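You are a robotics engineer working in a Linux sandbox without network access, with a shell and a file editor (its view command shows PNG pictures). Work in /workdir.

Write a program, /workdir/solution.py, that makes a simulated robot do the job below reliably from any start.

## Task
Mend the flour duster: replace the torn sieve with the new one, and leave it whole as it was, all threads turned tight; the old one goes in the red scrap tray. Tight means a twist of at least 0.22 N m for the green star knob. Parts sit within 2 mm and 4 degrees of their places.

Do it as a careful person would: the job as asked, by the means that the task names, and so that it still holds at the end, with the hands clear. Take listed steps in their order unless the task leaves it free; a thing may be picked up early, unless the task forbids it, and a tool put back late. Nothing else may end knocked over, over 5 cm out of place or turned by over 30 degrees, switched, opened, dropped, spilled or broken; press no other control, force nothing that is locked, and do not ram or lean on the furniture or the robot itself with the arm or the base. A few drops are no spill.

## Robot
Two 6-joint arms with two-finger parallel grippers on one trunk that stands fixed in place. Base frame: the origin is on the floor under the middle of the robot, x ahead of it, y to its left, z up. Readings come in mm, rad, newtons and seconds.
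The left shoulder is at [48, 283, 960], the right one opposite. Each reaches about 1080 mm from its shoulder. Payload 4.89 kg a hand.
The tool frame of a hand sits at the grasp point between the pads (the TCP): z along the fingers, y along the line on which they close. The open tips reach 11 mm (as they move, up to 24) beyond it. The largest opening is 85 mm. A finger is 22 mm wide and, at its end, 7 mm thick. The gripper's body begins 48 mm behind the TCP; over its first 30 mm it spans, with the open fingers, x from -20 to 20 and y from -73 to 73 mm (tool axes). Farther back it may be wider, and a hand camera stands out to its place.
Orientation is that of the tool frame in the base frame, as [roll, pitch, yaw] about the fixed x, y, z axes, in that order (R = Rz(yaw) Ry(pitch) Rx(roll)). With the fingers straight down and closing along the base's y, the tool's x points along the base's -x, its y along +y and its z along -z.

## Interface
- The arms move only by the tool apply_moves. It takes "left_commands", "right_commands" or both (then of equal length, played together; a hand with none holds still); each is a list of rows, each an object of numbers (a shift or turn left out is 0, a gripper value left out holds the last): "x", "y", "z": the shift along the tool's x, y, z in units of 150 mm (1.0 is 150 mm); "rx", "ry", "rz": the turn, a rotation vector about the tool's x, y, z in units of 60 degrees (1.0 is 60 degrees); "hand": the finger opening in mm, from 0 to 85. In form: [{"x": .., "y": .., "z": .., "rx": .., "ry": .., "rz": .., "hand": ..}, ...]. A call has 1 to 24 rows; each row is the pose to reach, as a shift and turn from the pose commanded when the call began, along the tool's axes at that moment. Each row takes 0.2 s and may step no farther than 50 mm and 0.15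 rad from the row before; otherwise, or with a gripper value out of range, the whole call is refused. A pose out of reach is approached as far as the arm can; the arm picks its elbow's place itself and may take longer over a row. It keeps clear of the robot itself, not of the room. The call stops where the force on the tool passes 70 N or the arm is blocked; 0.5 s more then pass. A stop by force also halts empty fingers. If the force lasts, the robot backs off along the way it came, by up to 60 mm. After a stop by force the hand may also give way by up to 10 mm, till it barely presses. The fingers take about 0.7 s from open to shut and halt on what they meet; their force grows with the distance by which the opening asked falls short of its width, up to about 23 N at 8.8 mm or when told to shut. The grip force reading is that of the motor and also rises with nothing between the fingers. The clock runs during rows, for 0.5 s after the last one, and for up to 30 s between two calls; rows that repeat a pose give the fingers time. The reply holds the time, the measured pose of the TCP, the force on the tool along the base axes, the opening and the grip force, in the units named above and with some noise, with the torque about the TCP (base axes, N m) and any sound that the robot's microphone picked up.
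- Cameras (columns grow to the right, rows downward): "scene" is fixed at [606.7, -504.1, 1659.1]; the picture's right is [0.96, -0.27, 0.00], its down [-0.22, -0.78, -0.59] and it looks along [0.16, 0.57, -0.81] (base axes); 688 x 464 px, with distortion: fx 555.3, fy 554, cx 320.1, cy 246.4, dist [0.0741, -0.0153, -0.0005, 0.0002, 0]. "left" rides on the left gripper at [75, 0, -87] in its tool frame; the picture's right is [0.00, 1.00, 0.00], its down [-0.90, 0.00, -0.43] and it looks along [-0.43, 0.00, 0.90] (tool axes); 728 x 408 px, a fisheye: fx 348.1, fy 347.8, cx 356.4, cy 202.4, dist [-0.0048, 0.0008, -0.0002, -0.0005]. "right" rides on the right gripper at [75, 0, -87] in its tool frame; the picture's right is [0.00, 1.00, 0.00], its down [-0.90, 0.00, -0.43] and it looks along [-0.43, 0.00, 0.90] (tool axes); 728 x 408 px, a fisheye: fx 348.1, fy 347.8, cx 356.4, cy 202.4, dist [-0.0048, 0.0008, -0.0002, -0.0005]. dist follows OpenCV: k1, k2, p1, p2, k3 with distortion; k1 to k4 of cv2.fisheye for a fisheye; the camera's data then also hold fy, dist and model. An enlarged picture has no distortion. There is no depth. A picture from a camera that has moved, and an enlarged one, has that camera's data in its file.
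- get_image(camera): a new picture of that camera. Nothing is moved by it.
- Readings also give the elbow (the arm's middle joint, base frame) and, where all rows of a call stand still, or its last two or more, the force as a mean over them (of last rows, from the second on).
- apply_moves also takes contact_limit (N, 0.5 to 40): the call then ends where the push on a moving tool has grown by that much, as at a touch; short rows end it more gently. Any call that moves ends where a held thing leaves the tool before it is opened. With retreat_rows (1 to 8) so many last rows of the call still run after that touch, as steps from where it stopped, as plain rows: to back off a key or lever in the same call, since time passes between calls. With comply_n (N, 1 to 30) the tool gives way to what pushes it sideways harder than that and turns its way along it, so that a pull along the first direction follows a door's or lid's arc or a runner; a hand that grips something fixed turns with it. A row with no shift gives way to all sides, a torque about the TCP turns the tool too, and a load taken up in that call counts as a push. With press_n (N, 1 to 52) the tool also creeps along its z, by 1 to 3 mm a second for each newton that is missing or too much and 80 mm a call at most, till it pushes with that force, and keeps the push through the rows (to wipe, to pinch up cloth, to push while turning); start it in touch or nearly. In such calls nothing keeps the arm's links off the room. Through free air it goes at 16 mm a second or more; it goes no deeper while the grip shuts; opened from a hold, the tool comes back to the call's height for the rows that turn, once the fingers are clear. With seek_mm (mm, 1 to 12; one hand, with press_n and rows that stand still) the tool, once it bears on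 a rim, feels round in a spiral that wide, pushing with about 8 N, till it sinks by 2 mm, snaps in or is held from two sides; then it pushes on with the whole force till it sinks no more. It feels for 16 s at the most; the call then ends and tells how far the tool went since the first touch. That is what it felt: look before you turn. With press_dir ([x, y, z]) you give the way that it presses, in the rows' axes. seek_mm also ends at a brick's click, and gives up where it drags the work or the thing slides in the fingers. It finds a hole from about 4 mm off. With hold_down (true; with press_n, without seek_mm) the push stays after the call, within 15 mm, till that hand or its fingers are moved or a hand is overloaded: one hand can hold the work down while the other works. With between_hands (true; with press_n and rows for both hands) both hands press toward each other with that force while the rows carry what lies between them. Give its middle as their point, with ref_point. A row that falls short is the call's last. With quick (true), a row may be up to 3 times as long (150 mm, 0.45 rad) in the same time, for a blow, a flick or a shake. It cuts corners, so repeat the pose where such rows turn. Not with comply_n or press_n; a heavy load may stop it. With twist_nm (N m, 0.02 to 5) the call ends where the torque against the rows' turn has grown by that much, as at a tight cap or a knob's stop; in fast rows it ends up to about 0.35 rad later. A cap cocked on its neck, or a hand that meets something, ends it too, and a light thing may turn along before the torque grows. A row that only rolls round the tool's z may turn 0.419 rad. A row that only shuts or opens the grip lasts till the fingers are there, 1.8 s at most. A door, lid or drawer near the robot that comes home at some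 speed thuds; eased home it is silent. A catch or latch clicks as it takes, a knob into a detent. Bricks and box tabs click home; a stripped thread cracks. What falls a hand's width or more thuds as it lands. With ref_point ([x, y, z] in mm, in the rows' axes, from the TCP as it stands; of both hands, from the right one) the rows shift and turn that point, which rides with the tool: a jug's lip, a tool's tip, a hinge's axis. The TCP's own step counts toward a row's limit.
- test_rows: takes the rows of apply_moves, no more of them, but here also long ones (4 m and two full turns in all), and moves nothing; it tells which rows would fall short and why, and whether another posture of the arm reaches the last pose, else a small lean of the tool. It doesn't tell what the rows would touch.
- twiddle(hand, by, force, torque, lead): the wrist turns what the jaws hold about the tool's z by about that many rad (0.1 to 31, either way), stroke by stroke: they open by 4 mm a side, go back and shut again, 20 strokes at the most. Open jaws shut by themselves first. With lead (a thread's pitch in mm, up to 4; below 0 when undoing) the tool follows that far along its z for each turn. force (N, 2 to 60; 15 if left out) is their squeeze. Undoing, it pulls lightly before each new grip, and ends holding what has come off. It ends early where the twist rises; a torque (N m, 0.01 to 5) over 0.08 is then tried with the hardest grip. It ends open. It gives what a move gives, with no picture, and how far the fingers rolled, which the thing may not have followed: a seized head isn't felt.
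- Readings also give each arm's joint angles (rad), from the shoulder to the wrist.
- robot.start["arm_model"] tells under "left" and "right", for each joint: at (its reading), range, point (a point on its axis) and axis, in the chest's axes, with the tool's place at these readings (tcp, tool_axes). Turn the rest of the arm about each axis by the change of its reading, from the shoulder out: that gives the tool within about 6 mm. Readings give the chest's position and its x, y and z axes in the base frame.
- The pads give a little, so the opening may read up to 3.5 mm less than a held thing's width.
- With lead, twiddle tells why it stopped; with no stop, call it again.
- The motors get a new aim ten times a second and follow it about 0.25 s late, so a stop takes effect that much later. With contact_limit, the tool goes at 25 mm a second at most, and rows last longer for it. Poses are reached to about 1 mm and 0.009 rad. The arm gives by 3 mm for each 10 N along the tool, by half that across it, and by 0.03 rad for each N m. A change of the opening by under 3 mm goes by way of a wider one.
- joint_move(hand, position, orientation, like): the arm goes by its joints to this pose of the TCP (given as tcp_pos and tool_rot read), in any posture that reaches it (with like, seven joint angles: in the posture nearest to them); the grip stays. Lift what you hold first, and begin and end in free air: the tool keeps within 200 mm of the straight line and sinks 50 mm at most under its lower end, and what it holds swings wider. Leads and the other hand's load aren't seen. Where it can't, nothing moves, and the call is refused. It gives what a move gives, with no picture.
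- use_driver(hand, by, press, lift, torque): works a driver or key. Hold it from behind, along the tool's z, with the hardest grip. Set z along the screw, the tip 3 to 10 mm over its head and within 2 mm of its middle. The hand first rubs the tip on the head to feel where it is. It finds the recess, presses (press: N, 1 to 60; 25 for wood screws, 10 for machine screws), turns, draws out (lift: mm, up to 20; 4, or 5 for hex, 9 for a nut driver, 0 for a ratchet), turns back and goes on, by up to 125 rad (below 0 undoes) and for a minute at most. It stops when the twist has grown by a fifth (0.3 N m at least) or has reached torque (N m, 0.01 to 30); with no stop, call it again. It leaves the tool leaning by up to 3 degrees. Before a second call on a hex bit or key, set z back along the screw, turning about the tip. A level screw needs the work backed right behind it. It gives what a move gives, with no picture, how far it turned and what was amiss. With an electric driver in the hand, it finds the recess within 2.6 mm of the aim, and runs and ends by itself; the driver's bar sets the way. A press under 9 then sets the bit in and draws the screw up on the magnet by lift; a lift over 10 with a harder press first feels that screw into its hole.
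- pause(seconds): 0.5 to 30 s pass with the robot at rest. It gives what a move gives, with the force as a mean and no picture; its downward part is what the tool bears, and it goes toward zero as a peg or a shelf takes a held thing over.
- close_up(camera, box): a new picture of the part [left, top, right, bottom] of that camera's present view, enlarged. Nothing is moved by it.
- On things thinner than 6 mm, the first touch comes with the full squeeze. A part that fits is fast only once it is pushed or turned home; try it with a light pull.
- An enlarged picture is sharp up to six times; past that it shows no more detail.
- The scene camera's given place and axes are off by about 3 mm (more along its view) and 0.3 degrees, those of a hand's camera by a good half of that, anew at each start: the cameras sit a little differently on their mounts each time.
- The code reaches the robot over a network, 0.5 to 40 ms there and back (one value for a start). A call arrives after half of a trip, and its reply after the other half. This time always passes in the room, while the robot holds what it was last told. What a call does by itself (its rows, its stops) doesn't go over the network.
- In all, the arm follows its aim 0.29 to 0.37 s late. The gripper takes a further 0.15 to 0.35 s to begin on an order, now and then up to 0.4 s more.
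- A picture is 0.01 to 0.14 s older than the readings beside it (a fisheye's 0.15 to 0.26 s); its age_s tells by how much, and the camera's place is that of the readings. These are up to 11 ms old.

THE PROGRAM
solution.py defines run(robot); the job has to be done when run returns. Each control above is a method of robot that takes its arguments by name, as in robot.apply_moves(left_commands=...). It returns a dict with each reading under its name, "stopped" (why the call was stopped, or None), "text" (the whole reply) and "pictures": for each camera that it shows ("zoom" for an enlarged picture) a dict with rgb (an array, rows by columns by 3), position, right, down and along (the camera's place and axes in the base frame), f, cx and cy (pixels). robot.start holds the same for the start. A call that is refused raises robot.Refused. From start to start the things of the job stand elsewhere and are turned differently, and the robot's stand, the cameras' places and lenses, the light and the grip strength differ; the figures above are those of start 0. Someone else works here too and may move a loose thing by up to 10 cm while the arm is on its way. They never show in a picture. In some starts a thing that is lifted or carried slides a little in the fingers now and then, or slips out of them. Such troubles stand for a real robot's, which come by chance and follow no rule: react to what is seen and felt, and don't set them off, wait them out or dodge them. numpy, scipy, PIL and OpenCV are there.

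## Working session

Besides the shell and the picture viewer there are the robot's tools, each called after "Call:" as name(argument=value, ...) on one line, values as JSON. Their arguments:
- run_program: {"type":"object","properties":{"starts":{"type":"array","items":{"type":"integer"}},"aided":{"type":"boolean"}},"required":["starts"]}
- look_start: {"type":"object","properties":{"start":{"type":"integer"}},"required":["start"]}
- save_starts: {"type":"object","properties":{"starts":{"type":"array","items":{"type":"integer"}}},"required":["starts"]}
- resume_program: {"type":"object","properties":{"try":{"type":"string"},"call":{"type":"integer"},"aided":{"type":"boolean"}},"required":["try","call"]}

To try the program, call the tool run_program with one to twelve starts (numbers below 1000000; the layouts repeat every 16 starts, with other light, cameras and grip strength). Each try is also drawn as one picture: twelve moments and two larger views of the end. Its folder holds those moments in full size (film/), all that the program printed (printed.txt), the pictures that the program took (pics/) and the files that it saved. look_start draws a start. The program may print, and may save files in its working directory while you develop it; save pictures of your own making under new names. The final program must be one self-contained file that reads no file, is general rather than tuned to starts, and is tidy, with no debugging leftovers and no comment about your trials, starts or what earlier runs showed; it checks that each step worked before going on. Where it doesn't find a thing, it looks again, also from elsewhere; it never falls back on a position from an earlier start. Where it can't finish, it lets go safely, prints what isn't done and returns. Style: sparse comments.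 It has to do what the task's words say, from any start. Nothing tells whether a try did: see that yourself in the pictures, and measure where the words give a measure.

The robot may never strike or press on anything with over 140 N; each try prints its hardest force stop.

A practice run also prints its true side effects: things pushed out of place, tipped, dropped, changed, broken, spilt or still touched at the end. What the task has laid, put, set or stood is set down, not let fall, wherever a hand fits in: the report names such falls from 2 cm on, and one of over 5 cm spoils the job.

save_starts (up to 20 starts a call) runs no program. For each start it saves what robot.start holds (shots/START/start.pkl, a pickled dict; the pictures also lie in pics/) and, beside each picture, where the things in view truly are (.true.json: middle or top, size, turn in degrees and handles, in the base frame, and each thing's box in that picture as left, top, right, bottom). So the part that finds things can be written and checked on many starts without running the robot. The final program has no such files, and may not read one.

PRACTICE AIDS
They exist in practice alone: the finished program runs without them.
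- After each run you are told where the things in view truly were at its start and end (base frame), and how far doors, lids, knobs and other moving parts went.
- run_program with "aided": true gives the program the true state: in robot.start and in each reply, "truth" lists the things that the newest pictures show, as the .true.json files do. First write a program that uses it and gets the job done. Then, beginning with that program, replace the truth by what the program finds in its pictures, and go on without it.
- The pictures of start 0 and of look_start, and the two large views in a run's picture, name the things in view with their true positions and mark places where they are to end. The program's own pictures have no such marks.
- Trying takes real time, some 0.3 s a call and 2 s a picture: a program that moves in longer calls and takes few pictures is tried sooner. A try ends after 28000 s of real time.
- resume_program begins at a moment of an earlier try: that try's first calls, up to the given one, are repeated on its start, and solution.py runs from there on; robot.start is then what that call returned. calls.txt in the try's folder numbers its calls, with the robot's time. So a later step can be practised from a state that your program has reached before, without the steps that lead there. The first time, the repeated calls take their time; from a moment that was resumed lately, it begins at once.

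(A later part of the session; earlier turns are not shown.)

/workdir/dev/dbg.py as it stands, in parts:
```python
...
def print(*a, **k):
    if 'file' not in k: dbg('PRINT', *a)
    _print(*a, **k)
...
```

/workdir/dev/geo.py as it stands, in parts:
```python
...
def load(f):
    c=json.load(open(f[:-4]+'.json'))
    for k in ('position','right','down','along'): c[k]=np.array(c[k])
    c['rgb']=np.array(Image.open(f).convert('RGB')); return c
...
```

```bash
cd /workdir; sed -n 420,830p dev/core.py
```

```text
        bottom, top = (box_round(self.plan('red', height) > 0.5, 15)[0] for height in (0, TRAY_HEIGHT))
        corners = box_round(bottom & top)[1] * self.CELL + self.grid[0, 0, :2]
        sides = np.array(sorted(np.diff(corners[:3], axis=0), key=norm, reverse=True))
        dbg('tray', corners.mean(0), norm(sides))
        if np.abs(norm(sides) - TRAY_SIZE).max() > 12:
            raise Mishap('the tray is not wholly in view')
        return (np.append(corners.mean(0), self.base[2] + TRAY_FLOOR),
                np.append(sides[0] / norm(sides[0]), 0.0))

    def free_spot(self, part, wish, arms, room):
        """The place on the mat nearest to wish with room for the part and the hand."""
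        clear = cv2.medianBlur((self.plan('bare') > 0.5).astype(np.uint8), 3)
        allowed = ((self.depth_in(clear) > room)
                   & (self.depth_in(self.mat) > room - 14)
                   & (norm(self.grid - self.base) > max(BODY_RADIUS + part.radius + 12, 160))
                   & (norm(self.grid - self.base - [75, 0, 0]) > 125) & ~self.taken)
        for arm in arms:
            allowed &= arm.reaches(self.grid + 110 * UP, 0.0)
        if not allowed.any():
            raise Mishap(f'no free place for the {part.name}')
        spots = self.grid[allowed]
        return spots[norm(spots - wish).argmin()]


class Arm:
    """One arm with its camera. It keeps the commanded pose (aim), to which rows are relative."""

    def __init__(self, robot, name):
        self.robot, self.name = robot, name
        self.side = 1 if name == 'left' else -1
        self.read(robot.start)
        self.aim = self.pos, self.rot
        self.shoulder = np.array(robot.start['chest position']) + [60, 420 * self.side, 0]
        self.camera_fix = np.zeros(6)
        self.first_view = View(robot.start['pictures'][name], self)
        self.held = None

    def read(self, reply):
        self.pos = np.array(reply[f'{self.name}_tcp_pos'], float)
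        self.rot = Rotation.from_euler('xyz', reply[f'{self.name}_tool_rot']).as_matrix()
        self.force = np.array(reply.get(f'{self.name}_mean force') or reply[f'{self.name}_wrist_force'])
        self.torque = np.array(reply[f'{self.name}_wrist_torque'])
        self.opening = reply[f'{self.name}_opening']
        self.wrist = reply[f'{self.name}_joint angles'][-1]

    def reaches(self, points, tilt):
        """Whether the TCP gets to points with the fingers leaning outward by tilt."""
        offset = points - self.shoulder
        rise = offset[..., 2] + 242 * np.cos(tilt) - 100 * np.sin(tilt)
        out = np.sqrt(np.maximum(817 ** 2 - rise ** 2, 0)) + 100 * np.cos(tilt) + 242 * np.sin(tilt)
        return norm(offset[..., :2]) < np.hypot(out, 133) - 14

    def outward(self, point):
        offset = (point - self.shoulder) * [1, 1, 0]
        return offset / norm(offset)

    def gets_to(self, point, rot):
        return self.reaches(point, np.arcsin(rot[:, 2] @ self.outward(point)))

    def within_reach(self, point, rot=None):
        """The point, drawn toward the shoulder as far as need be."""
        while not self.gets_to(point, self.aim[1] if rot is None else rot):
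            point = point - 5 * self.outward(point)
        return point

    def play(self, poses, hand=None, **options):
        """Runs through the poses; returns why it stopped short, or None."""
        for first in range(0, len(poses), 24):
            (origin, axes), rows = self.aim, []
            for pos, rot in poses[first:first + 24]:
                values = np.append(axes.T @ (pos - origin) / 150, rotvec(axes.T @ rot) / (np.pi / 3))
                rows.append(dict(zip(('x', 'y', 'z', 'rx', 'ry', 'rz'), values.round(7).tolist())))
                if hand is not None:
                    rows[-1]['hand'] = hand
            reply = self.robot.apply_moves(**{f'{self.name}_commands': rows}, **options)
            self.read(reply)
            self.aim = pos, rot
            stop = reply['stopped'] or ('out of reach' if 'out of reach' in reply['text'] else None)
            if stop and 'contact_limit' in options:
                self.aim = np.append(pos[:2], self.pos[2]), rot
            elif stop or 'press_n' in options:
                self.aim = self.pos, self.rot
            if stop:
                return stop
        return None

    def line(self, pos, rot, step, step_angle=0.14, ease=True):
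        origin, axes = self.aim
        swing = rotvec(axes.T @ rot)
        count = int(max(1, np.ceil(norm(pos - origin) / step), np.ceil(norm(swing) / step_angle)))
        shares = np.arange(1, count + 1) / count
        if ease and count > 1:
            shares = np.append(shares - 0.5 / count, 1.0)
        return [(origin + share * (pos - origin), axes @ turn(share * swing)) for share in shares]

    def move(self, pos, rot=None, hand=None):
        rot = self.aim[1] if rot is None else rot
        stop = self.play(self.line(np.asarray(pos, float), rot, 30 if self.held else 45), hand)
        if stop:
            raise Mishap(f'the {self.name} arm stopped: {stop}')

    def servo(self, pos, rot=None, tolerance=0.4):
        """Moves, then works off the error that the joints' friction leaves."""
        rot = self.aim[1] if rot is None else rot
        if norm(pos - self.aim[0]) > 1e-6 or norm(rotvec(rot @ self.aim[1].T)) > 1e-6:
            self.move(pos, rot)
        for _ in range(4):
            error, swing = pos - self.pos, rotvec(rot @ self.rot.T)
            if norm(error * [1, 1, 0.5]) < tolerance and norm(swing) < tolerance / 70:
                break
            self.aim = pos - 0.8 * error, turn(-0.8 * swing) @ rot
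            self.move(pos, rot)

    def feel(self, height, limit=4, step=3):
        """Goes straight down or up to this height; returns whether it met something first."""
        pos, rot = self.aim
        stop = self.play(self.line(np.append(pos[:2], height), rot, step, ease=False), contact_limit=limit)
        if stop and 'force' not in stop:
            raise Mishap(f'the {self.name} arm stopped: {stop}')
        return bool(stop)

    def roll(self, angle, height=None, step=0.41, **options):
        """Turns about the tool's z, clockwise from above; returns why it stopped short, or None."""
        pos, rot = self.aim
        shift = 0.0 if height is None else pos[2] - height
        count = int(max(1, np.ceil(abs(angle) / step)))
        return self.play([(pos + rot[:, 2] * shift * share, rot @ turn(UP * angle * share))
                          for share in np.arange(1, count + 1) / count], **options)

    def draw_tight(self, torque):
        """Turns what is gripped clockwise and lets go; returns whether the twist was reached."""
        reply = self.robot.twiddle(hand=self.name, by=1.5, force=25, torque=torque, lead=PITCH)
        self.read(reply)
        self.aim = self.pos, self.rot
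        dbg('tight', reply['stopped'], self.wrist, self.opening)
        return 'rose to the torque' in (reply['stopped'] or '')

    def fingers(self, opening):
        self.play([self.aim], hand=opening)

    def rest(self):
        """Waits till the arm has stopped creeping, since pictures lag behind the readings."""
        for _ in range(3):
            pos, rot = self.pos, self.rot
            self.read(self.robot.pause(seconds=0.5))
            if norm(self.pos - pos) < 0.6 and norm(rotvec(rot.T @ self.rot)) < 0.0035:
                break

    def view(self):
        self.rest()
        return View(self.robot.get_image(camera=self.name)['pictures'][self.name], self)

    def close_up(self, point, radius):
        self.rest()
        first = self.first_view
        pixel = first.project(first.tcp + first.tool @ self.rot.T @ (point - self.pos))
        eye = self.pos + self.rot @ first.tool.T @ (first.pos - first.tcp)
        half = radius / norm(point - eye) * first.focal[0]
        size = first.rgb.shape[1::-1]
        low, high = np.clip([pixel - half, pixel + half], 0, size).astype(int)
        if min(high - low) < 16:
            raise Mishap('the place to look at is out of view')
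        reply = self.robot.close_up(camera=self.name, box=[*low.tolist(), *high.tolist()])
        return View(reply['pictures']['zoom'], self)

    def holds(self):
        return self.held is not None and abs(self.opening - self.held.part.width) < 5

    def rise(self, height):
        if self.aim[0][2] < height - 1:
            self.move(np.append(self.aim[0][:2], height))


class Held:
    """A part in the fingers, with its foot and axis in the tool frame."""

    def __init__(self, part, arm, fit):
        self.part, self.arm = part, arm
        self.foot, self.axis = arm.rot.T @ (fit.foot - arm.pos), arm.rot.T @ fit.axis

    def place(self):
        return self.arm.pos + self.arm.rot @ self.foot

    def pose(self, foot, yaw):
        """The tool pose that stands the part upright at foot."""
        rot = orient(yaw)
        rot = upright(rot @ self.axis).T @ rot
        return foot - rot @ self.foot, rot


class Job:
    def __init__(self, robot):
        self.left, self.right = Arm(robot, 'left'), Arm(robot, 'right')
        self.active = self.right
        self.refused = robot.Refused
        self.base = None  # the post's axis, at the level of the mat
        self.table = None
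        self.outlook = 0
        self.handled = self.lost_at = None
        self.rotor_angle = None
        self.scrapped = False

    # Looking

    def use(self, arm):
        """Makes way for this arm by drawing the other one back."""
        if arm is not self.active:
            self.withdraw(self.active)
            self.active = arm
        return arm

    def withdraw(self, arm):
        self.clear(arm)
        arm.move(arm.shoulder + [370, 0, 170], orient())

    def clear(self, arm):
        if self.base is not None and arm.aim[0][2] < self.base[2] + POST_TOP + 49:
            arm.move(arm.within_reach(np.append(arm.aim[0][:2], self.base[2] + POST_TOP + 50)))
        if abs(arm.wrist) > 2.4:
            arm.roll(arm.wrist)

    def wide_view(self, across, ahead=660):
        arm = self.use(self.left)
        self.clear(arm)
        forward, aside = ((0, 0), (40, -170), (40, 150), (-80, 0))[self.outlook % 4]
        pos, rot = np.array([ahead + forward, max(across + aside, 0), arm.shoulder[2] + 170]), orient(0, 0.2)
        arm.move(arm.within_reach(pos, rot), rot, hand=85)
        return arm.view()

    def survey(self):
        self.table = Table(self.wide_view(self.base[1] - 20, max(660, self.base[0] - 190)), self.base)
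        return self.table

    def spot_knob(self, across):
        """Roughly where the knob is, from two views of the whole table."""
        arm, first = self.left, self.wide_view(across)
        rough = first.pos + np.multiply(*first.knob_sight())
        aside = 110 if rough[1] > arm.pos[1] else -110
        arm.move([min(rough[0] - 90, 740), arm.pos[1] + aside, arm.pos[2]], orient(0, 0.15))
        return triangulate_knob(first, arm.view())

    def find_duster(self):
        self.calibrate(self.spot_knob(170) - (KNOB.seat + 22) * UP)
        return True

    def calibrate(self, base):
        """Finds the duster's axis and the left camera's own error from views all round."""
        arm, views = self.left, []
        rings = raised(KNOB.rings, KNOB.seat) + raised(COVER.rings[2:], COVER.seat)
        dbg('rough', base)
        for yaw, tilt, distance in ((0, 0, 110), (2.0, -0.3, 110), (0.9, 0.35, 80),
                                    (-0.9, -0.2, 80), (-2.1, -0.1, 110), (0, 0, 80)):
            rot = orient(yaw, tilt)
            pos = base + 120 * UP - rot @ [15, 0, distance + 10]
            if not arm.reaches(pos, tilt * np.cos(yaw - heading(pos - arm.shoulder))):
                continue
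            arm.move(pos, rot)
            view = arm.close_up(base + 115 * UP, 80)
            fit = view.fit(rings, base, span=12, depth=12)
            dbg('cal', fit)
            if fit.support < 0.5:
                raise Mishap('the duster is not where its knob seemed to be')
            views.append((view, [view.edges(fit.foot + height * UP, UP, radius, 0.9)[0]
                                 for radius, height in rings]))
            base = fit.foot

        def misses(guess):
            parts = [guess[3:] / [4, 4, 4, 8, 8, 8]]
            for view, edges in views:
                view.correct(guess[3:])
                parts += [view.misses(rays, guess[:3] + height * UP, UP, radius)
                          for rays, (radius, height) in zip(edges, rings)]
            return np.concatenate(parts)

        result = least_squares(misses, np.append(base, np.zeros(6)), loss='soft_l1', f_scale=0.2)
        dbg('calibrated', result.x, np.median(np.abs(result.fun)))
        if len(views) < 4 or np.median(np.abs(result.fun)) > 0.5:
            raise Mishap('the views of the duster disagree')
        self.base, arm.camera_fix = result.x[:3], result.x[3:]

    def sight_duster(self, view, top, places=((0, 0),), span=6):
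        """Where the view shows the duster's axis, if top should be uppermost; None if it doesn't."""
        guises = [POST_RINGS]
        if top is KNOB:
            guises = [raised(COVER.rings[2:], COVER.seat)]
        elif top is COVER:
            guises.append(POST_RINGS[:1] + raised(COVER.rings[::2], COVER.seat))
        held = self.active.held
        view.screens = [(held.place() + 10 * UP, held.part.radius + 4)] if held else []
        depth = 3 if self.active is self.right else 0  # only the left camera is calibrated
        fit = max((view.fit(rings, self.base + [x, y, 0], UP, span, depth)
                   for rings in guises for x, y in places), key=lambda fit: fit.support)
        dbg('sight', top and top.name, fit.foot - self.base, fit.support)
        return fit.foot if fit.support > 0.55 else None

    def sight_from(self, offset, rot, top, hand=None):
        """Looks at the duster from this offset, searching for it if it has been shifted."""
        arm = self.left
        for _ in range(2):
            arm.move(self.base + offset, rot, hand)
            view = arm.close_up(self.base + 105 * UP, 78)
            base = self.sight_duster(view, top)
            if base is not None:
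                return view, base if norm(base - self.base) > (2 if arm.held else 0) else self.base
            arm.move(self.base + [-110 if arm.held else -70, 130 if arm.held else 0, 310], orient(0, 0.15))
            places = [(x, y) for x in range(-90, 91, 60) for y in range(-90, 91, 60)]
            base = self.sight_duster(arm.close_up(self.base + 110 * UP, 190), top, places, 30)
            if base is None:
                break
            self.base = base
        raise Mishap('the duster is not to be seen')

    def inspect(self, top):
        """Looks into the duster from above; returns the view and whether top is on its seat."""
        self.clear(self.use(self.left))
        view, self.base = self.sight_from((POST_TOP + 58) * UP, orient(), top, hand=70)
        seat = self.base + top.seat * UP
        fit = view.fit(top.rings[:1] + top.rings[3:], seat, span=3)
        dbg('inspect', top.name, fit.foot - seat, fit.support)
        return view, bool(fit.support > 0.4 and norm(fit.foot - seat) < 1.8)

    def gauge(self, arm):
        """Measures the held part anew; returns how far it has slid in the fingers."""
        held = arm.held
        part, foot, axis = held.part, held.place(), arm.rot @ held.axis
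        view = arm.close_up(foot + (part.rings[0][1] - 6) * axis, max(part.radius, 35) + 12)
        if not arm.holds():
            raise Mishap(f'the {part.name} has slipped out of the fingers')
        foot, axis = held.place(), arm.rot @ held.axis
        fit = view.fit(part.rings, foot, axis, span=4)
        dbg('gauge', part.name, arm.rot.T @ (fit.foot - foot), fit.support)
        if fit.support < 0.55 or norm(fit.foot - foot) > 0.8:
            fit = max((view.fit(part.rings, foot - sunk * UP, axis, 8, depth=3, lean=part.radius > 50)
                       for sunk in range(-6, 28, 6)), key=lambda fit: fit.support)
            dbg('gauge again', arm.rot.T @ (fit.foot - foot), arm.rot.T @ fit.axis - held.axis, fit.support)
        if fit.support < 0.55:
            return np.inf
        arm.held = Held(part, arm, fit)
        return norm(fit.foot - foot)

    # Handling

    def grip_pose(self, part, foot, yaw, tilt):
        rot = orient(yaw, tilt)
        return foot + (part.grip - 18 + 8 * np.sin(tilt)) * UP - 18 * rot[:, 2], rot

    def grasp(self, arm, part, foot, yaw, tilt):
        """From above the part: comes down on it, shuts and measures how it lies in the fingers."""
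        pos, rot = self.grip_pose(part, foot, yaw, tilt)
        arm.servo(pos + 22 * UP, rot, tolerance=1.0)
        if arm.feel(pos[2], step=4):
            raise Mishap(f'the fingers met something above the {part.name}')
        arm.servo(pos, tolerance=0.6)
        arm.fingers(0)
        dbg('grasp', part.name, arm.opening, arm.force)
        if abs(arm.opening - part.width) > 3:
            raise Mishap(f'the fingers missed the {part.name}')
        fit = Fit(foot, UP, 1.0)
        if norm(foot[:2] - self.base[:2]) > 5:
            view = arm.close_up(foot + part.rings[0][1] * UP, max(part.radius, 35) + 8)
            fit = view.measure(part, foot, span=5)
            dbg('in hand', fit.foot - foot, fit.axis, fit.support)
        if fit.support < 0.4:
            raise Mishap(f'the {part.name} does not lie well in the fingers')
        arm.held, self.handled = Held(part, arm, fit), part

    def pick_up(self, arm, part, foot, tilt):
        """Picks a part up from the table; returns the view from above it and its exact place."""
        self.use(arm)
        yaw = heading(foot - arm.shoulder) if tilt else 0.0
        if norm(foot - self.base) < 158:
            yaw = np.clip(heading(self.base - foot), -2.3, 2.3)
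        pos, rot = self.grip_pose(part, foot, yaw, tilt)
        arm.move(self.gate(arm, pos, self.base[2] + POST_TOP + 70, rot), rot, hand=part.width + 22)
        arm.move(pos + 62 * UP)
        view = arm.close_up(foot + 15 * UP, part.radius + 28)
        fit = view.measure(part, foot, span=14)
        dbg('hover', part.name, fit.foot, fit.foot - foot, fit.support)
        if fit.support < 0.55:
            raise Mishap(f'the {part.name} is not where it was')
        self.grasp(arm, part, fit.foot, yaw, tilt)
        return view, fit.foot

    def gate(self, arm, pos, height, rot=None):
        """A point at this height, clear of the duster, from which pos is reached in a line."""
        away = (pos - self.base) * [1, 1, 0]
        return arm.within_reach(np.append((self.base + away * min(1, 185 / norm(away)))[:2], height), rot)

    def lift_clear(self, arm):
        """Raises the held part above the post, gently while it is on it."""
        height = self.base[2] + POST_TOP + CLEARANCE + arm.pos[2] - arm.held.place()[2]
        if norm((arm.held.place() - self.base)[:2]) < 15:
            for _ in range(3):
                if not arm.feel(height, limit=12, step=5):
                    return height
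                dbg('lift stop', arm.pos, arm.force)
                arm.servo(arm.aim[0] + (self.base - arm.held.place()) * [1, 1, 0])
            raise Mishap(f'the {arm.held.part.name} does not come off the post')
        arm.rise(min(arm.pos[2] + 30, height))
        arm.move(self.gate(arm, arm.aim[0], height))
        return height

    def set_down(self, arm, spot):
        """Carries the held part to spot and lets go once it rests there."""
        part = arm.held.part
        height = self.lift_clear(arm)
        leaning = arm.held.axis[2] > -0.999
        yaw = heading(spot - arm.shoulder) if leaning else heading(-arm.aim[1][:, 0])
        pos, rot = arm.held.pose(spot, yaw)
        arm.move(self.gate(arm, pos, height, rot), rot)
        arm.move(pos + 55 * UP)
```

```bash
cd /workdir; sed -n 830,1210p dev/core.py
```

```text
        arm.move(pos + 55 * UP)
        self.gauge(arm)
        pos, rot = arm.held.pose(spot, yaw)
        arm.servo(pos + 45 * UP, rot, tolerance=1.5)
        touched = arm.feel(pos[2] + 8, step=5) or arm.feel(pos[2] - 14, step=2)
        gap = arm.held.place()[2] - spot[2]
        dbg('set down', part.name, spot, touched, gap, arm.force)
        if touched and gap > 9:
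            gap = 0 if self.gauge(arm) == np.inf else arm.held.place()[2] - spot[2]
        if not touched or gap > 9:
            self.table.taken |= norm(self.table.grid - spot) < 110
            raise Mishap(f'the {part.name} found no level place to rest')
        self.release(arm)

    def release(self, arm):
        opening, arm.held = arm.held.part.width + 18, None
        arm.fingers(opening)
        arm.rise(arm.aim[0][2] + 45)

    def parking(self, part, arms=None):
        wish = self.base + PARKING.get(part, [-130, -130, 0])
        return self.table.free_spot(part, wish, arms or [self.left], max(part.radius + 14, 50))

    def slide_on(self, arm, yaw, depth):
        """Lowers the held part over the post till its foot is depth above the mat."""
        part = arm.held.part
        pos, rot = arm.held.pose(self.base + (POST_TOP + 3 - (14 if part is ROTOR else 0)) * UP, yaw)
        goal = arm.held.pose(self.base + depth * UP, yaw)[0]
        arm.servo(np.append(pos[:2], arm.aim[0][2]), rot, tolerance=0.8)
        if arm.feel(pos[2], step=5):
            raise Mishap(f'the {part.name} met something above the post')
        arm.servo(pos, rot, tolerance=0.3)
        dbg('start', arm.held.place() - self.base)
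        down = (rot.T @ -UP).tolist()
        circle = spokes(UP, 9)[np.arange(14) % 9] * np.minimum(np.arange(14), 4)[:, None] * 0.55
        for attempt in range(6):
            touched = arm.feel(goal[2] - 11, limit=5, step=2.5)
            dbg('slide', part.name, attempt, touched, arm.held.place() - self.base, arm.force)
            if not touched:
                raise Mishap(f'the {part.name} has not met its seat')
            # Below the post's shoulder nothing catches; a gap there is a slide in the fingers.
            if arm.pos[2] - goal[2] < (11 if attempt and part is not KNOB else 2.5):
                return
            middle = np.append(goal[:2], arm.pos[2])
            if attempt < 3:
                arm.play([(middle + aside, rot) for aside in [*circle, 0]], press_n=6, press_dir=down)
            elif attempt < 5:
                arm.play([arm.aim] * 3, press_n=8, seek_mm=4, press_dir=down)
            dbg('wiggled', arm.held.place() - self.base, arm.force)
            arm.servo(np.append(goal[:2], arm.pos[2] + 2), rot)
        raise Mishap(f'the {part.name} does not go onto the post')

    def bring_over(self, part, foot, under):
        """Fetches a part from the table and holds it over the post; returns the hand's yaw."""
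        arm = self.left
        _, tilt = self.choose([arm], lambda _: [foot + 95 * UP], 0.55)
        view, foot = self.pick_up(arm, part, foot, tilt)
        yaw = 0.0
        if part is ROTOR:
            yaw = wrapped(heading(-arm.rot[:, 0]) + self.rotor_angle - view.rotor_angle(foot), 2 * np.pi / 3)
            dbg('rotor yaw', yaw)
        if arm.held.axis[2] > -np.cos(0.27):
            self.set_down(arm, self.parking(part))
            return None
        self.lift_clear(arm)
        over = (POST_TOP + CLEARANCE) * UP
        aside = np.array([0, 150, 0])
        if foot[1] < self.base[1] and arm.reaches(self.base - aside + over + 50 * UP, 0.0):
            aside = -aside
        self.base = self.sight_from(*arm.held.pose(over + aside, yaw), under)[1]
        arm.move(*arm.held.pose(self.base + over, yaw))
        if self.gauge(arm) > 8 or arm.held.axis[2] > -np.cos(0.3):
            raise Mishap(f'the {part.name} has slid in the fingers')
        return yaw

    def choose(self, arms, points, limit):
        """The arm that reaches all its points with the least lean, and that lean."""
        for tilt in np.arange(0, limit + 0.01, 0.05):
            for arm in arms:
                if arm.reaches(np.array(points(arm)), tilt).all():
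                    return arm, tilt
        raise Mishap('no arm reaches that far')

    def recover(self):
        """Sets down what is still held, opens the fingers and lifts the hand."""
        arm = self.active
        self.outlook += 1
        arm.rest()
        if arm.held or self.lost_at is None:
            self.lost_at = arm.pos
        for _ in range(2):
            if arm.holds():
                self.attempt(lambda: self.set_down(arm, self.parking(arm.held.part, [arm])))
        if arm.holds():
            arm.feel(self.base[2] + 10, step=5)
        arm.held = None
        arm.fingers(min(max(arm.opening + 16, 40), 85))
        self.clear(arm)

    # Fallen parts

    def views_round(self, point, yaws, radius):
        arm, views = self.use(self.left), []
        radial = heading(arm.outward(point))
        for yaw in yaws:
            rot = orient(radial + np.clip(wrapped(yaw - radial), -2.3, 2.3), 0.25)
            rise = self.base[2] + POST_TOP + 80 - point[2]
            arm.move(arm.within_reach(point + rot[:, 2] * rise / rot[2, 2], rot), rot, hand=85)
            views.append(arm.close_up(point, radius))
        return views

    def turn_up(self, part, middle, axis, spot):
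        """Lays a fallen part down at spot, turned toward upright as far as the hand can lean."""
        arm = self.left
        radial, slant = heading(arm.outward(middle)), np.arccos(axis[2])
        yaw, lean = heading(axis), 0.0 if part is KNOB else -min(slant, MOST_LEAN)
        if slant > 2.6 and norm((middle - spot)[:2]) < 40:
            yaw, lean = radial + 2.5 * np.sign(middle[1] - self.base[1]), -0.75
        elif not (0.55 if part is KNOB else 0.2) < slant < 2.6:
            yaw, lean = heading(self.base - middle), 0.0
        rot = orient(radial + np.clip(wrapped(yaw - radial), -2.75, 2.75), lean)
        top = np.append(middle[:2], self.base[2] + POST_TOP + 55 + part.radius)
        while not arm.gets_to(top + 15 * arm.outward(top), rot):
            rot = turn(0.05 * np.cross(arm.outward(top), UP)) @ rot
            if rot[:, 2] @ arm.outward(top) > np.sin(MOST_LEAN):
                raise Mishap(f'the {part.name} lies out of reach')
        if part is KNOB:
            tips = middle - (11 if slant < 2.6 else 4.5) * UP + rot @ [11 * (lean < 0), 0, 0]
        else:
            tips = middle + (part.grip - 21 + HUB_MIDDLE - part.rings[0][1] + 8 * norm(axis + rot[:, 2])) * axis
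        pos = tips - 21 * rot[:, 2]
        arm.move(arm.within_reach(top, orient(radial)), orient(radial), hand=part.width + 19)
        arm.servo(np.append(pos[:2], top[2]), rot, tolerance=1.0)
        if arm.feel(pos[2], step=5) and arm.pos[2] > pos[2] + 4:
            raise Mishap(f'the fingers met something beside the {part.name}')
        arm.fingers(0)
        dbg('turn up', part.name, yaw, lean, rot[:, 2], arm.pos - pos, arm.opening, arm.force)
        if abs(arm.opening - part.width) > 3.5:
            raise Mishap(f'the fingers missed the {part.name}')
        x, _, z = -arm.rot.T @ axis
        lean = np.clip(np.arctan2(x, z), 0, MOST_LEAN)
        up = arm.rot @ orient(0, lean).T @ UP
        arm.held = Held(part, arm, Fit(middle - (14 if part is KNOB else part.rings[0][1] - HUB_MIDDLE) * up, up, 1.0))
        if arm.feel(top[2], limit=12, step=5):
            raise Mishap(f'the {part.name} is caught')
        rot = orient(heading(arm.outward(spot)), lean)
        arm.move(self.gate(arm, spot, top[2], rot), rot)
        self.set_down(arm, spot)
        self.clear(arm)

    def stand_knob(self):
        """Finds the knob wherever it has fallen and stands it up on the mat; returns its foot."""
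        spot = self.survey().free_spot(KNOB, self.base + PARKING[KNOB], [self.left], 85)
        middle = self.spot_knob(self.base[1])
        for _ in range(7):
            yaws = heading(self.left.outward(middle)) + np.array((-0.8, 0.8) if self.outlook % 2 else (0.5, -1.1))
            middle, axis = knob_pose(self.views_round(middle, yaws, 75))
            if (axis[2] > 0.95 and middle[2] < self.base[2] + 30 and norm(middle - self.base) > 150
                    and self.left.reaches(middle + 80 * UP, 0.0)):
                return middle - STAR * UP
            self.turn_up(KNOB, middle, axis, spot)
            middle = spot + STAR * UP
        raise Mishap('the knob does not stay upright')

    def retrieve(self):
        """Lays the part last handled flat on the mat if it has come to lie askew."""
        part = self.handled
        if part in (None, KNOB):
            return True
        near = self.survey().find(part)
        if near is not None and self.outlook < 3:
            return True
        if near is None:
            sides = (self.lost_at, *(self.base + side for side in ([0, 70, 0], [0, -70, 0], [-70, 0, 0])))
            near = sides[(self.outlook - 1) % 4]
        near = np.append(near[:2], self.base[2] + 70)
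        views = self.views_round(near, heading(self.base - near) + np.array([-1.0, 0, 1.0]), 125)
        pose = hub_pose(views, part, near, self.base)
        if pose:
            self.turn_up(part, *pose, self.parking(part))
        return True

    # The knob's thread

    def regrip_knob(self, wrist):
        """Opens, rolls the wrist to about this angle by whole lobes and shuts on the knob again."""
        arm, lobe = self.left, 2 * np.pi / 7
        grip = self.base + (KNOB.seat + KNOB.grip + 4) * UP
        if arm.opening < 52:
            arm.fingers(56)
        arm.roll(lobe * np.round((arm.wrist - wrist) / lobe), grip[2])
        arm.servo(grip, orient(heading(-arm.aim[1][:, 0])), tolerance=1.0)
        arm.fingers(0)
        if abs(arm.opening - KNOB.width) > 3:
            raise Mishap('the fingers missed the knob')

    def reach_knob(self):
        """Brings the open fingers round the knob; returns False if it is not on the post."""
        arm = self.left
        view, _ = self.inspect(KNOB)
        if view.sample(view.colour('green'), self.base + 156 * UP + 14 * spokes(UP, 24)[None], 0.0).mean() < 0.5:
            return False
        arm.servo(self.base + (KNOB.seat + KNOB.grip + 30) * UP, tolerance=1.0)
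        if arm.feel(self.base[2] + KNOB.seat + KNOB.grip + 4, step=5):
            raise Mishap('the fingers met something above the knob')
        return True

    def unscrew(self):
        arm = self.left
        self.survey()
        spot = self.parking(KNOB)
        if not self.reach_knob():
            return self.stand_knob() is not None
        for _ in range(14):
            self.regrip_knob(-STROKE / 2)
            stop = arm.roll(-STROKE, arm.aim[0][2] + FEED)
            if stop:
                raise Mishap(f'the knob does not turn: {stop}')
            height = arm.pos[2]
            pos, rot = arm.aim
            arm.play([(pos + 3.5 * UP, rot)] * 4)
            dbg('pull', arm.pos[2] - height, arm.force, arm.opening, arm.pos - self.base)
            if arm.pos[2] - height > 1.8 and arm.force[2] > -1.5 and not arm.feel(height + 16, limit=4, step=2):
                arm.roll(arm.wrist)
                foot = self.base + (KNOB.seat + 8 + arm.pos[2] - height) * UP
                arm.held = Held(KNOB, arm, Fit(foot, UP, 1.0))
                self.set_down(arm, spot)
                return True
        raise Mishap('the knob does not come off its thread')

    def screw_on(self):
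        arm = self.left
        foot = None if self.outlook else self.survey().find(KNOB)
        if foot is None and not self.reach_knob():
            foot = self.stand_knob()
        if foot is not None:
            if self.bring_over(KNOB, foot, COVER) is None:
                return False
            self.slide_on(arm, 0.0, KNOB.seat + 8)
            arm.roll(arm.wrist + STROKE / 2, press_n=4)  # backward, to find the thread's start
            arm.held = None
        for stroke in range(14):
            self.regrip_knob(STROKE / 2)
            feed = dict(height=arm.aim[0][2] - FEED) if stroke % 4 else dict(press_n=4)
            stop = arm.roll(STROKE, twist_nm=SNUG, **feed)
            dbg('turn', stop and stop[:20], arm.wrist, arm.torque, arm.force, arm.opening)
            if stop and 'torque' not in stop:
                raise Mishap(f'the knob does not turn: {stop}')
            if stop:
                break
        else:
            raise Mishap('the knob does not take on its thread')
        arm.fingers(56)
        if not self.inspect(KNOB)[1]:
            self.unscrew()
            raise Mishap('the knob has jammed above its seat')
        return True

    def tighten(self):
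        if not self.reach_knob():
            raise Mishap('the knob is not on the post')
        self.regrip_knob(0.5)
        if not self.left.draw_tight(TIGHT):
            raise Mishap('the knob does not draw tight')
        return self.inspect(KNOB)[1]

    # The other parts

    def take_off(self, part):
        self.survey()
        spot = self.parking(part)
        view, seated = self.inspect(part)
        if not seated:
            self.seek(part)
            return True
        seat = self.base + part.seat * UP
        if part is ROTOR and self.rotor_angle is None:
            self.rotor_angle = view.rotor_angle(seat)
            dbg('rotor angle', np.degrees(self.rotor_angle))
        self.left.fingers(part.width + 20)
        self.grasp(self.left, part, seat, 0.0, 0.0)
        self.set_down(self.left, spot)
        return True

    def seek(self, part):
        foot = self.survey().find(part)
        if foot is None:
            raise Mishap(f'the {part.name} is not to be seen')
        return foot

    def scrap(self):
        """Takes the torn sieve to the tray, by way of the mat if one arm does not reach both."""
        floor, along = self.survey().tray()
        foot = self.table.find(TORN)
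        if foot is not None and (np.abs((foot - floor) @ np.column_stack([along, np.cross(UP, along)])) < [42, 20]).all():
            return True
        on_post = not self.scrapped and self.inspect(TORN)[1]
        if on_post:
            foot = self.base + TORN.seat * UP
        elif foot is None:
            raise Mishap('the torn sieve is not to be seen')
        source = foot + (POST_TOP + CLEARANCE - TORN.seat + TORN.grip if on_post else 95) * UP

        def goal(arm):
            return floor + along * np.clip((arm.shoulder - floor) @ along, -18, 18)

        arms = [self.left, self.right]
        try:
            arm, tilt = self.choose(arms, lambda arm: [source, goal(arm) + 85 * UP], 0.45)
            spot = goal(arm)
        except Mishap:
            finisher, _ = self.choose(arms, lambda arm: [goal(arm) + 85 * UP], 0.45)
            arm, tilt = self.choose(arms, lambda _: [source], 0.45)
            spot = self.parking(TORN, [arm, finisher])
        dbg('scrap', arm.name, tilt, spot)
        if on_post:
            yaw = heading(foot - arm.shoulder) if tilt else 0.0
            pos, rot = self.grip_pose(TORN, foot, yaw, tilt)
            self.use(arm).move(pos + 100 * UP, rot, hand=TORN.width + 20)
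            if self.sight_duster(arm.close_up(self.base + 105 * UP, 78), TORN) is None:
                raise Mishap('the duster is not where it was')
            self.grasp(arm, TORN, foot, yaw, tilt)
        else:
            self.pick_up(arm, TORN, foot, tilt)
        self.set_down(arm, spot)
        self.scrapped = True
        return False

    def put_on(self, part, under):
        arm = self.left
        foot = self.survey().find(part)
        if foot is not None:
            yaw = self.bring_over(part, foot, under)
            if yaw is None:
                return False
            self.slide_on(arm, yaw, part.seat)
            self.release(arm)
        if not self.inspect(part)[1]:
            raise Mishap(f'the {part.name} is not on its seat')
        return True

    # Keeping at it

    def attempt(self, action, *arguments):
        """What the action returns, or None after a mishap."""
        try:
            return action(*arguments)
        except (Mishap, self.refused) as mishap:
            print(f'Trouble: {mishap}')
            return None

    def persist(self, step, *arguments):
        """Repeats a step till it reports that its goal is reached."""
        self.outlook, self.handled, self.lost_at = 0, None, None
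        for _ in range(ATTEMPTS):
            outcome = (not self.outlook or self.attempt(self.retrieve)) and self.attempt(step, *arguments)
            if outcome:
                return True
            if outcome is None:
                self.attempt(self.recover)
        return False


def run(robot):
    job = Job(robot)
    steps = [('find the duster', job.find_duster),
             ('unscrew the knob', job.unscrew),
             ('take the cover off', job.take_off, COVER),
             ('take the rotor out', job.take_off, ROTOR),
             ('put the torn sieve in the tray', job.scrap),
             ('put the new sieve in', job.put_on, NEW, None),
             ('put the rotor back', job.put_on, ROTOR, NEW),
             ('put the cover back', job.put_on, COVER, ROTOR),
             ('screw the knob on', job.screw_on),
             ('tighten the knob', job.tighten),
             ('check that the torn sieve lies in the tray', job.scrap)]
    while steps and job.persist(*steps[0][1:]):
        dbg('DONE', steps[0][0])
        steps.pop(0)
    job.attempt(job.withdraw, job.active)
    print('Not done: ' + '; '.join(step[0] for step in steps) if steps else 'The duster is mended.')
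```

```bash
cd /workdir; cat dev/inject.py; cat /tmp/ch.py; cat dev/dbg.py; cat dev/build.py; cat dev/resume.py
```

```text
NAMES = {KNOB: 'green star knob', COVER: 'duster cover', ROTOR: 'brush rotor', TORN: 'torn sieve', NEW: 'new sieve'}
_I = dict(done=set(), job=None, rng=None, step=None)
_ji, _mv, _ps = Job.__init__, Arm.move, Job.persist
def _jinit(self, robot):
    _ji(self, robot); _I['job'] = self
    _I['rng'] = np.random.default_rng(int(self.left.first_view.rgb.sum()) + SEED)
def _persist(self, *a):
    _I['step'] = a; _I['armed'] = _I['rng'].random() < CHANCE.get((a[0].__name__, a[1].name if len(a) > 1 else ''), 0)
    return _ps(self, *a)
def _move(arm, pos, rot=None, hand=None):
    job, rng = _I['job'], _I['rng']
    if _I.get('armed') and arm.held and norm((pos - arm.aim[0])[:2]) > 100 and min(norm((p - job.base)[:2]) for p in (pos, arm.aim[0])) < 20:
        _I['armed'] = False; part = arm.held.part
        poses = arm.line(np.asarray(pos, float), arm.aim[1] if rot is None else rot, 30)
        inward = norm((pos - job.base)[:2]) < 20
        first = int(rng.integers(0, 4) if inward else rng.integers(0, 3))
        poses = (poses + [poses[-1]] * 3)[:first + 4]; origin, axes = arm.aim; rows = []
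        if not inward and rng.random() < 0.5: poses = [arm.aim] + poses[:-1]
        for i, (p, r) in enumerate(poses):
            rows.append(dict(zip(('x', 'y', 'z', 'rx', 'ry', 'rz'), np.append(axes.T @ (p - origin) / 150, rotvec(axes.T @ r) / (np.pi / 3)).tolist())))
            if i >= first: rows[-1]['hand'] = part.width + 8
        arm.read(arm.robot.apply_moves(**{arm.name + '_commands': rows})); arm.aim = arm.pos, arm.rot
        arm.rest(); arm.rest(); arm.view(); arm.robot.get_image(camera='scene')
        t = _S['truth'][NAMES[part]]; c = np.array(t['centre']) - job.base
        print('DROP', part.name, 'in' if inward else 'out', first, '->', 'r %.0f' % norm(c[:2]), 'z %.0f' % c[2], 'tilt', t['tilt'])
        if t['tilt'] > 120 and part is not KNOB: raise RuntimeError('upside down')
        raise Mishap('injected')
    return _mv(arm, pos, rot, hand)
Job.__init__, Arm.move, Job.persist = _jinit, _move, _persist
SEED = 1
CHANCE = {('unscrew', ''): 0.3, ('take_off', 'cover'): 0.6, ('take_off', 'rotor'): 0.6, ('scrap', ''): 0.7, ('put_on', 'new sieve'): 0.8, ('put_on', 'rotor'): 0.8, ('put_on', 'cover'): 0.9, ('screw_on', ''): 1}


# ---- development wrapper ----
import pickle, time, traceback
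np.set_printoptions(precision=2, suppress=True, linewidth=200)
_S = dict(n=0, t=0.0, log=None, rec=[], fits=[], truth={})
def _fmt(a):
    if isinstance(a, (float, np.floating)): return '%.3f' % a
    if isinstance(a, Fit): return 'Fit(%s %s %.2f)' % (a.foot, a.axis, a.support)
    return str(a)
def dbg(*a):
    if _S['log']: print('[%d %.0f]' % (_S['n'], _S['t']), *map(_fmt, a), file=_S['log'], flush=True)
_print = print
def print(*a, **k):
    if 'file' not in k: dbg('PRINT', *a)
    _print(*a, **k)
class _Proxy:
    def __init__(s, robot): s._r = robot; s.start = robot.start; s.Refused = robot.Refused
    def __getattr__(s, name):
        f = getattr(s._r, name)
        def call(**k):
            r = f(**k); _S['n'] += 1; _S['t'] = r.get('t', _S['t'])
            slim = {a: b for a, b in r.items() if a != 'pictures'}
            slim['pictures'] = {c: {a: b for a, b in p.items() if a != 'rgb'} for c, p in (r.get('pictures') or {}).items()}
            _S['rec'].append((_S['n'], name, k, slim))
            if name not in ('get_image', 'close_up'):
                extra = [l for l in r['text'].split('\n') if not l.startswith(('t:', 'left_', 'right_', 'chest', 'left joints', 'right joints'))]
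                extra = [l for l in extra if 'force on the tool changed' not in l]
                if extra: dbg('   >>', name, extra)
            for t in r.get('truth') or []:
                old = _S['truth'].get(t['name']); new = {a: b for a, b in t.items() if a in ('centre', 'top', 'yaw', 'tilt', 'foot_top_z')}
                if old != new and 'tray' not in t['name']: dbg('      truth', t['name'], *new.values())
                _S['truth'][t['name']] = new
            return r
        return call
_vi = View.__init__
def _init(self, picture, arm):
    _vi(self, picture, arm); self.n = _S['n']
    _S['fits'].append(('view', _S['n'], arm.name, arm.pos, arm.rot, arm.opening, arm.camera_fix))
View.__init__ = _init
_vf = View.fit
def _fit(self, *a, **k):
    r = _vf(self, *a, **k); _S['fits'].append(('fit', self.n, a, k, tuple(r), list(self.screens))); return r
View.fit = _fit
_run = run
def run(robot):
    _S['log'] = open('log.txt', 'w'); t0 = time.time()
    try: (globals().get('experiment') or _run)(_Proxy(robot))
    except Exception:
        dbg(traceback.format_exc()); _print(traceback.format_exc()[-600:])
    dbg('real time', time.time() - t0)
    pickle.dump(dict(rec=_S['rec'], fits=_S['fits']), open('rec.pkl', 'wb'))
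import sys,re
core=open('/workdir/dev/core.py').read()
if sys.argv[1]=='dev':
    out=core+open('/workdir/dev/dbg.py').read()+''.join(open(f).read() for f in sys.argv[2:])
else:
    out=re.sub(r'^ *dbg\(.*\n','',core,flags=re.M)
compile(out,'solution.py','exec'); open('/workdir/solution.py','w').write(out)

def resumed(robot, cal, held=None):
    start = dict(robot.pause(seconds=0.5)); start['pictures'] = {}
    for c in ('left', 'right'): start['pictures'][c] = robot.get_image(camera=c)['pictures'][c]
    robot.start = start
    job = Job(robot); job.active = job.left
    job.base, job.left.camera_fix = np.array(cal[:3]), np.array(cal[3:])
    job.rotor_angle = 0.0
    if held:
        arm = job.left
        arm.held = Held(held, arm, Fit(arm.pos - held.grip * UP, UP, 1)); job.gauge(arm)
    return job
def drop(arm, to=None, row=2):
    """Lets the part go, on the way to a place if given."""
    w = arm.held.part.width + 5; arm.held = None
    if to is None: arm.play([arm.aim] * 2, hand=w)
    else: arm.play(arm.line(np.array(to, float), arm.aim[1], 20), hand=w)
    arm.rest(); arm.rest()
def truth(name):
    t = _S['truth'].get(name); return t and list(t.values())
CAL18 = [776.79, 151.65, 750.14, 1.13, -0.84, -2.56, 0.09, 2.54, -1.24]
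```

```bash
cd /workdir; for s in 16 17 18 19 20 21 22 24 25 27 28 44; do echo "=== $s"; grep -E "PRINT|DONE" runs/030_start$s/log.txt | cut -c1-130 | sed -e 's/PRINT //' | awk '{printf "%s | ", $0} END {print ""}'; done
```

```text
=== 16
[25 34] DONE find the duster | [91 165] DONE unscrew the knob | [111 189] DROP cover out 1 -> r 44 z 123 tilt 33 | [111 189] Trouble: injected | [152 270] DONE take the cover off | [174 302] DONE take the rotor out | [200 338] DROP torn sieve out 1 -> r 130 z 14 tilt 5 | [200 338] Trouble: injected | [243 402] DONE put the torn sieve in the tray | [272 434] DROP new sieve in 3 -> r 142 z 14 tilt 5 | [272 434] Trouble: injected | [316 491] DONE put the new sieve in | [343 520] DROP rotor in 2 -> r 197 z 15 tilt 180 | 
=== 17
[22 31] DONE find the duster | [81 158] DONE unscrew the knob | [100 182] DROP cover out 1 -> r 16 z 142 tilt 32 | [100 182] Trouble: injected | [141 260] DONE take the cover off | [160 285] DROP rotor out 2 -> r 31 z 104 tilt 40 | [160 285] Trouble: injected | [184 329] Trouble: the rotor is not to be seen | [207 374] Trouble: the rotor is not to be seen | [231 418] Trouble: the rotor is not to be seen | [254 461] Trouble: the rotor is not to be seen | [277 504] Trouble: the rotor is not to be seen | [300 549] Trouble: the rotor is not to be seen | [325 594] Trouble: the rotor is not to be seen | [349 637] Trouble: the rotor is not to be seen | [352 642] Not done: take the rotor out; put the torn sieve in the tray; put the new sieve in; put the rotor back; put the co | 
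=== 18
[26 33] DONE find the duster | [85 154] DONE unscrew the knob | [103 176] DROP cover out 1 -> r 44 z 123 tilt 33 | [103 176] Trouble: injected | [144 257] DONE take the cover off | [163 281] DROP rotor out 2 -> r 30 z 106 tilt 33 | [163 281] Trouble: injected | [187 322] Trouble: the rotor is not to be seen | [211 366] Trouble: the rotor is not to be seen | [237 411] Trouble: the rotor is not to be seen | [278 490] DONE take the rotor out | [303 522] DROP torn sieve out 1 -> r 125 z 14 tilt 5 | [303 522] Trouble: injected | [349 586] DONE put the torn sieve in the tray | [375 612] DROP new sieve in 0 -> r 141 z 14 tilt 5 | [375 612] Trouble: injected | [389 627] Trouble: no free place for the new sieve | [426 696] DONE put the new sieve in | [451 722] DROP rotor in 0 -> r 150 z 15 tilt 0 | [451 722] Trouble: injected | [493 774] DONE put the rotor back | [517 799] DROP cover in 3 -> r 44 z 124 tilt 33 | [517 799] Trouble: injected | [529 814] Trouble: the left arm stopped: out of reach | [538 824] Trouble: no arm reaches that far | [561 865] Trouble: the duster is not to be seen | [584 910] Trouble: the duster is not to be seen | [596 928] Trouble: the left arm stopped: out of reach | [610 945] Trouble: the left arm stopped: out of reach | [634 988] Trouble: the duster is not to be seen | [657 1032] Trouble: the duster is not to be seen | [660 1040] Not done: put the cover back; screw the knob on; tighten the knob; check that the torn sieve lies in the tray | 
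=== 19
[22 32] DONE find the duster | [81 156] DONE unscrew the knob | [102 187] DONE take the cover off | [123 219] DONE take the rotor out | [147 254] DROP torn sieve out 1 -> r 111 z 37 tilt 36 | [147 254] Trouble: injected | [160 274] Trouble: the left arm stopped: out of reach | [181 318] Trouble: the torn sieve is not to be seen | [263 476] Trouble: the torn sieve is not to be seen | [276 492] Trouble: the left arm stopped: out of reach | [290 509] Trouble: the left arm stopped: out of reach | [303 526] Trouble: the left arm stopped: out of reach | [322 566] Trouble: the torn sieve is not to be seen | [325 572] Not done: put the torn sieve in the tray; put the new sieve in; put the rotor back; put the cover back; screw the  | 
=== 20
[26 35] DONE find the duster | [85 164] DONE unscrew the knob | [105 188] DROP cover out 2 -> r 45 z 123 tilt 33 | [105 188] Trouble: injected | [141 264] Trouble: no free place for the cover | [156 280] DONE take the cover off | [174 303] DROP rotor out 1 -> r 39 z 104 tilt 142 | 
=== 21
[26 35] DONE find the duster | [87 156] DONE unscrew the knob | [112 190] DONE take the cover off | [136 218] DROP rotor out 2 -> r 107 z 16 tilt 177 | 
=== 22
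[26 37] DONE find the duster | [88 160] DONE unscrew the knob | [109 190] DONE take the cover off | [131 217] DROP rotor out 0 -> r 10 z 87 tilt 0 | [131 217] Trouble: injected | [169 285] DONE take the rotor out | [191 313] DROP torn sieve out 2 -> r 176 z 24 tilt 12 | [191 313] Trouble: injected | [222 348] Trouble: the torn sieve found no level place to rest | [223 349] Trouble: no free place for the torn sieve | [223 349] Trouble: no free place for the torn sieve | [232 360] DONE put the torn sieve in the tray | [256 386] DROP new sieve in 2 -> r 142 z 14 tilt 5 | [256 386] Trouble: injected | [304 445] DONE put the new sieve in | [329 472] DROP rotor in 3 -> r 21 z 95 tilt 39 | [329 472] Trouble: injected | [339 486] Trouble: the left arm stopped: out of reach | [361 530] Trouble: the rotor is not on its seat | [382 572] Trouble: the rotor is not on its seat | [452 684] DONE put the rotor back | [475 708] DROP cover in 1 -> r 85 z 59 tilt 74 | [475 708] Trouble: injected | [496 751] Trouble: the cover is not on its seat | [520 817] Trouble: the left arm stopped: stopped in row 1 (left hand): the held thing left the tool; the commanded pose is n | [588 940] DONE put the cover back | [614 966] DROP knob in 1 -> r 288 z 13 tilt 180 | [614 966] Trouble: injected | [668 1067] Trouble: the left arm stopped: stopped in row 9 (left hand): the held thing left the tool; the commanded pose is  | [813 1318] DONE screw the knob on | [825 1342] DONE tighten the knob | [828 1345] DONE check that the torn sieve lies in the tray | [829 1348] The duster is mended. | 
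=== 24
[25 34] DONE find the duster | [85 158] DONE unscrew the knob | [106 189] DONE take the cover off | [127 222] DONE take the rotor out | [151 252] DROP torn sieve out 1 -> r 115 z 33 tilt 28 | [151 252] Trouble: injected | [166 271] Trouble: the torn sieve is not where it was | [187 318] Trouble: the torn sieve is not to be seen | [262 455] Trouble: the left arm stopped: out of reach | [275 473] Trouble: the left arm stopped: out of reach | [288 490] Trouble: the left arm stopped: out of reach | [302 511] Trouble: the left arm stopped: out of reach | [315 529] Trouble: the left arm stopped: out of reach | [319 537] Not done: put the torn sieve in the tray; put the new sieve in; put the rotor back; put the cover back; screw the  | 
=== 25
[25 35] DONE find the duster | [82 152] DROP knob out 0 -> r 32 z 129 tilt 90 | [82 152] Trouble: injected | [140 248] Trouble: the left arm stopped: stopped in row 1 (left hand): the held thing left the tool; the commanded pose is n | [175 314] Trouble: the left arm stopped: stopped in row 5 (left hand): the held thing left the tool; the commanded pose is n | [226 397] DONE unscrew the knob | [247 424] DROP cover out 1 -> r 96 z 57 tilt 62 | [247 424] Trouble: injected | [291 515] DONE take the cover off | [311 541] DROP rotor out 1 -> r 19 z 98 tilt 36 | [311 541] Trouble: injected | [334 586] Trouble: the rotor is not to be seen | [358 632] Trouble: the rotor is not to be seen | [381 677] Trouble: the rotor is not to be seen | [422 754] DONE take the rotor out | [449 791] DONE put the torn sieve in the tray | [474 817] DROP new sieve in 1 -> r 120 z 14 tilt 5 | [474 817] Trouble: injected | [515 871] DONE put the new sieve in | [545 908] Trouble: the duster is not to be seen | [587 963] Trouble: the duster is not to be seen | [616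 998] Trouble: the fingers missed the rotor | [687 1120] DONE put the rotor back | [703 1138] Trouble: the left arm stopped: stopped in row 3 (left hand): the held thing left the tool; the commanded pose is  | [734 1173] DROP cover in 3 -> r 179 z 13 tilt 180 | 
=== 27
[26 35] DONE find the duster | [87 157] DONE unscrew the knob | [110 185] DROP cover out 0 -> r 1 z 113 tilt 0 | [110 185] Trouble: injected | [145 248] DONE take the cover off | [164 273] DROP rotor out 0 -> r 10 z 87 tilt 0 | [164 273] Trouble: injected | [201 341] DONE take the rotor out | [230 382] DONE put the torn sieve in the tray | [254 408] DROP new sieve in 1 -> r 126 z 14 tilt 5 | [254 408] Trouble: injected | [294 462] DONE put the new sieve in | [322 491] DROP rotor in 0 -> r 114 z 15 tilt 0 | [322 491] Trouble: injected | [364 545] DONE put the rotor back | [389 572] DROP cover in 2 -> r 121 z 36 tilt 28 | [389 572] Trouble: injected | [401 587] Trouble: the cover is not where it was | [419 612] Trouble: the fingers missed the cover | [433 631] Trouble: the left arm stopped: out of reach | [446 648] Trouble: the left arm stopped: out of reach | [459 665] Trouble: the left arm stopped: out of reach | [472 684] Trouble: the left arm stopped: out of reach | [486 702] Trouble: the left arm stopped: out of reach | [499 720] Trouble: the left arm stopped: out of reach | [503 727] Not done: put the cover back; screw the knob on; tighten the knob; check that the torn sieve lies in the tray | 
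=== 28
[23 33] DONE find the duster | [88 158] DONE unscrew the knob | [112 186] DROP cover out 1 -> r 44 z 123 tilt 33 | [112 186] Trouble: injected | [128 223] Trouble: the left arm stopped: out of reach | [144 262] Trouble: the left arm stopped: out of reach | [170 308] Trouble: the duster is not to be seen | [187 349] Trouble: the left arm stopped: out of reach | [223 422] Trouble: no free place for the cover | [270 510] DONE take the cover off | [289 534] DROP rotor out 1 -> r 17 z 87 tilt 148 | 
=== 44
[23 33] DONE find the duster | [86 157] DONE unscrew the knob | [106 182] DROP cover out 1 -> r 45 z 123 tilt 33 | [106 182] Trouble: injected | [122 219] Trouble: the left arm stopped: out of reach | [138 257] Trouble: the left arm stopped: out of reach | [162 302] Trouble: the duster is not to be seen | [179 342] Trouble: the left arm stopped: out of reach | [195 379] Trouble: the left arm stopped: out of reach | [211 417] Trouble: the left arm stopped: out of reach | [234 459] Trouble: the duster is not to be seen | [251 500] Trouble: the left arm stopped: out of reach | [254 506] Not done: take the cover off; take the rotor out; put the torn sieve in the tray; put the new sieve in; put the ro | 
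```

```bash
cd /workdir; cat > /tmp/oor.py <<'E'
import pickle,sys,numpy as np
from scipy.spatial.transform import Rotation as R
np.set_printoptions(precision=2,suppress=True,linewidth=200)
for run in sys.argv[1:]:
    rec=pickle.load(open(f'runs/{run}/rec.pkl','rb'))['rec']
    print('==',run)
    prev=None
    for n,name,k,r in rec:
        if name=='apply_moves' and 'out of reach' in r['text']:
            rot=R.from_euler('xyz',r['left_tool_rot']).as_matrix()
            rows=k.get('left_commands') or k.get('right_commands')
            line=[l for l in r['text'].split('\n') if 'reach' in l]
            print(n,len(rows),'from',np.array(prev['left_tcp_pos']),'to',np.array(r['left_tcp_pos']),'z',rot[:,2],'j',np.array(r['left_joint angles']),line[0][:260])
        prev=r
E
python /tmp/oor.py 030_start18 030_start19 030_start22 030_start24 030_start27 030_start28 030_start44
```

```text
== 030_start18Traceback (most recent call last):
  File "/tmp/oor.py", line 13, in <module>
    print(n,len(rows),'from',np.array(prev['left_tcp_pos']),'to',np.array(r['left_tcp_pos']),'z',rot[:,2],'j',np.array(r['left_joint angles']),line[0][:260])
                                      ~~~~^^^^^^^^^^^^^^^^
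KeyError: 'left_tcp_pos'
```

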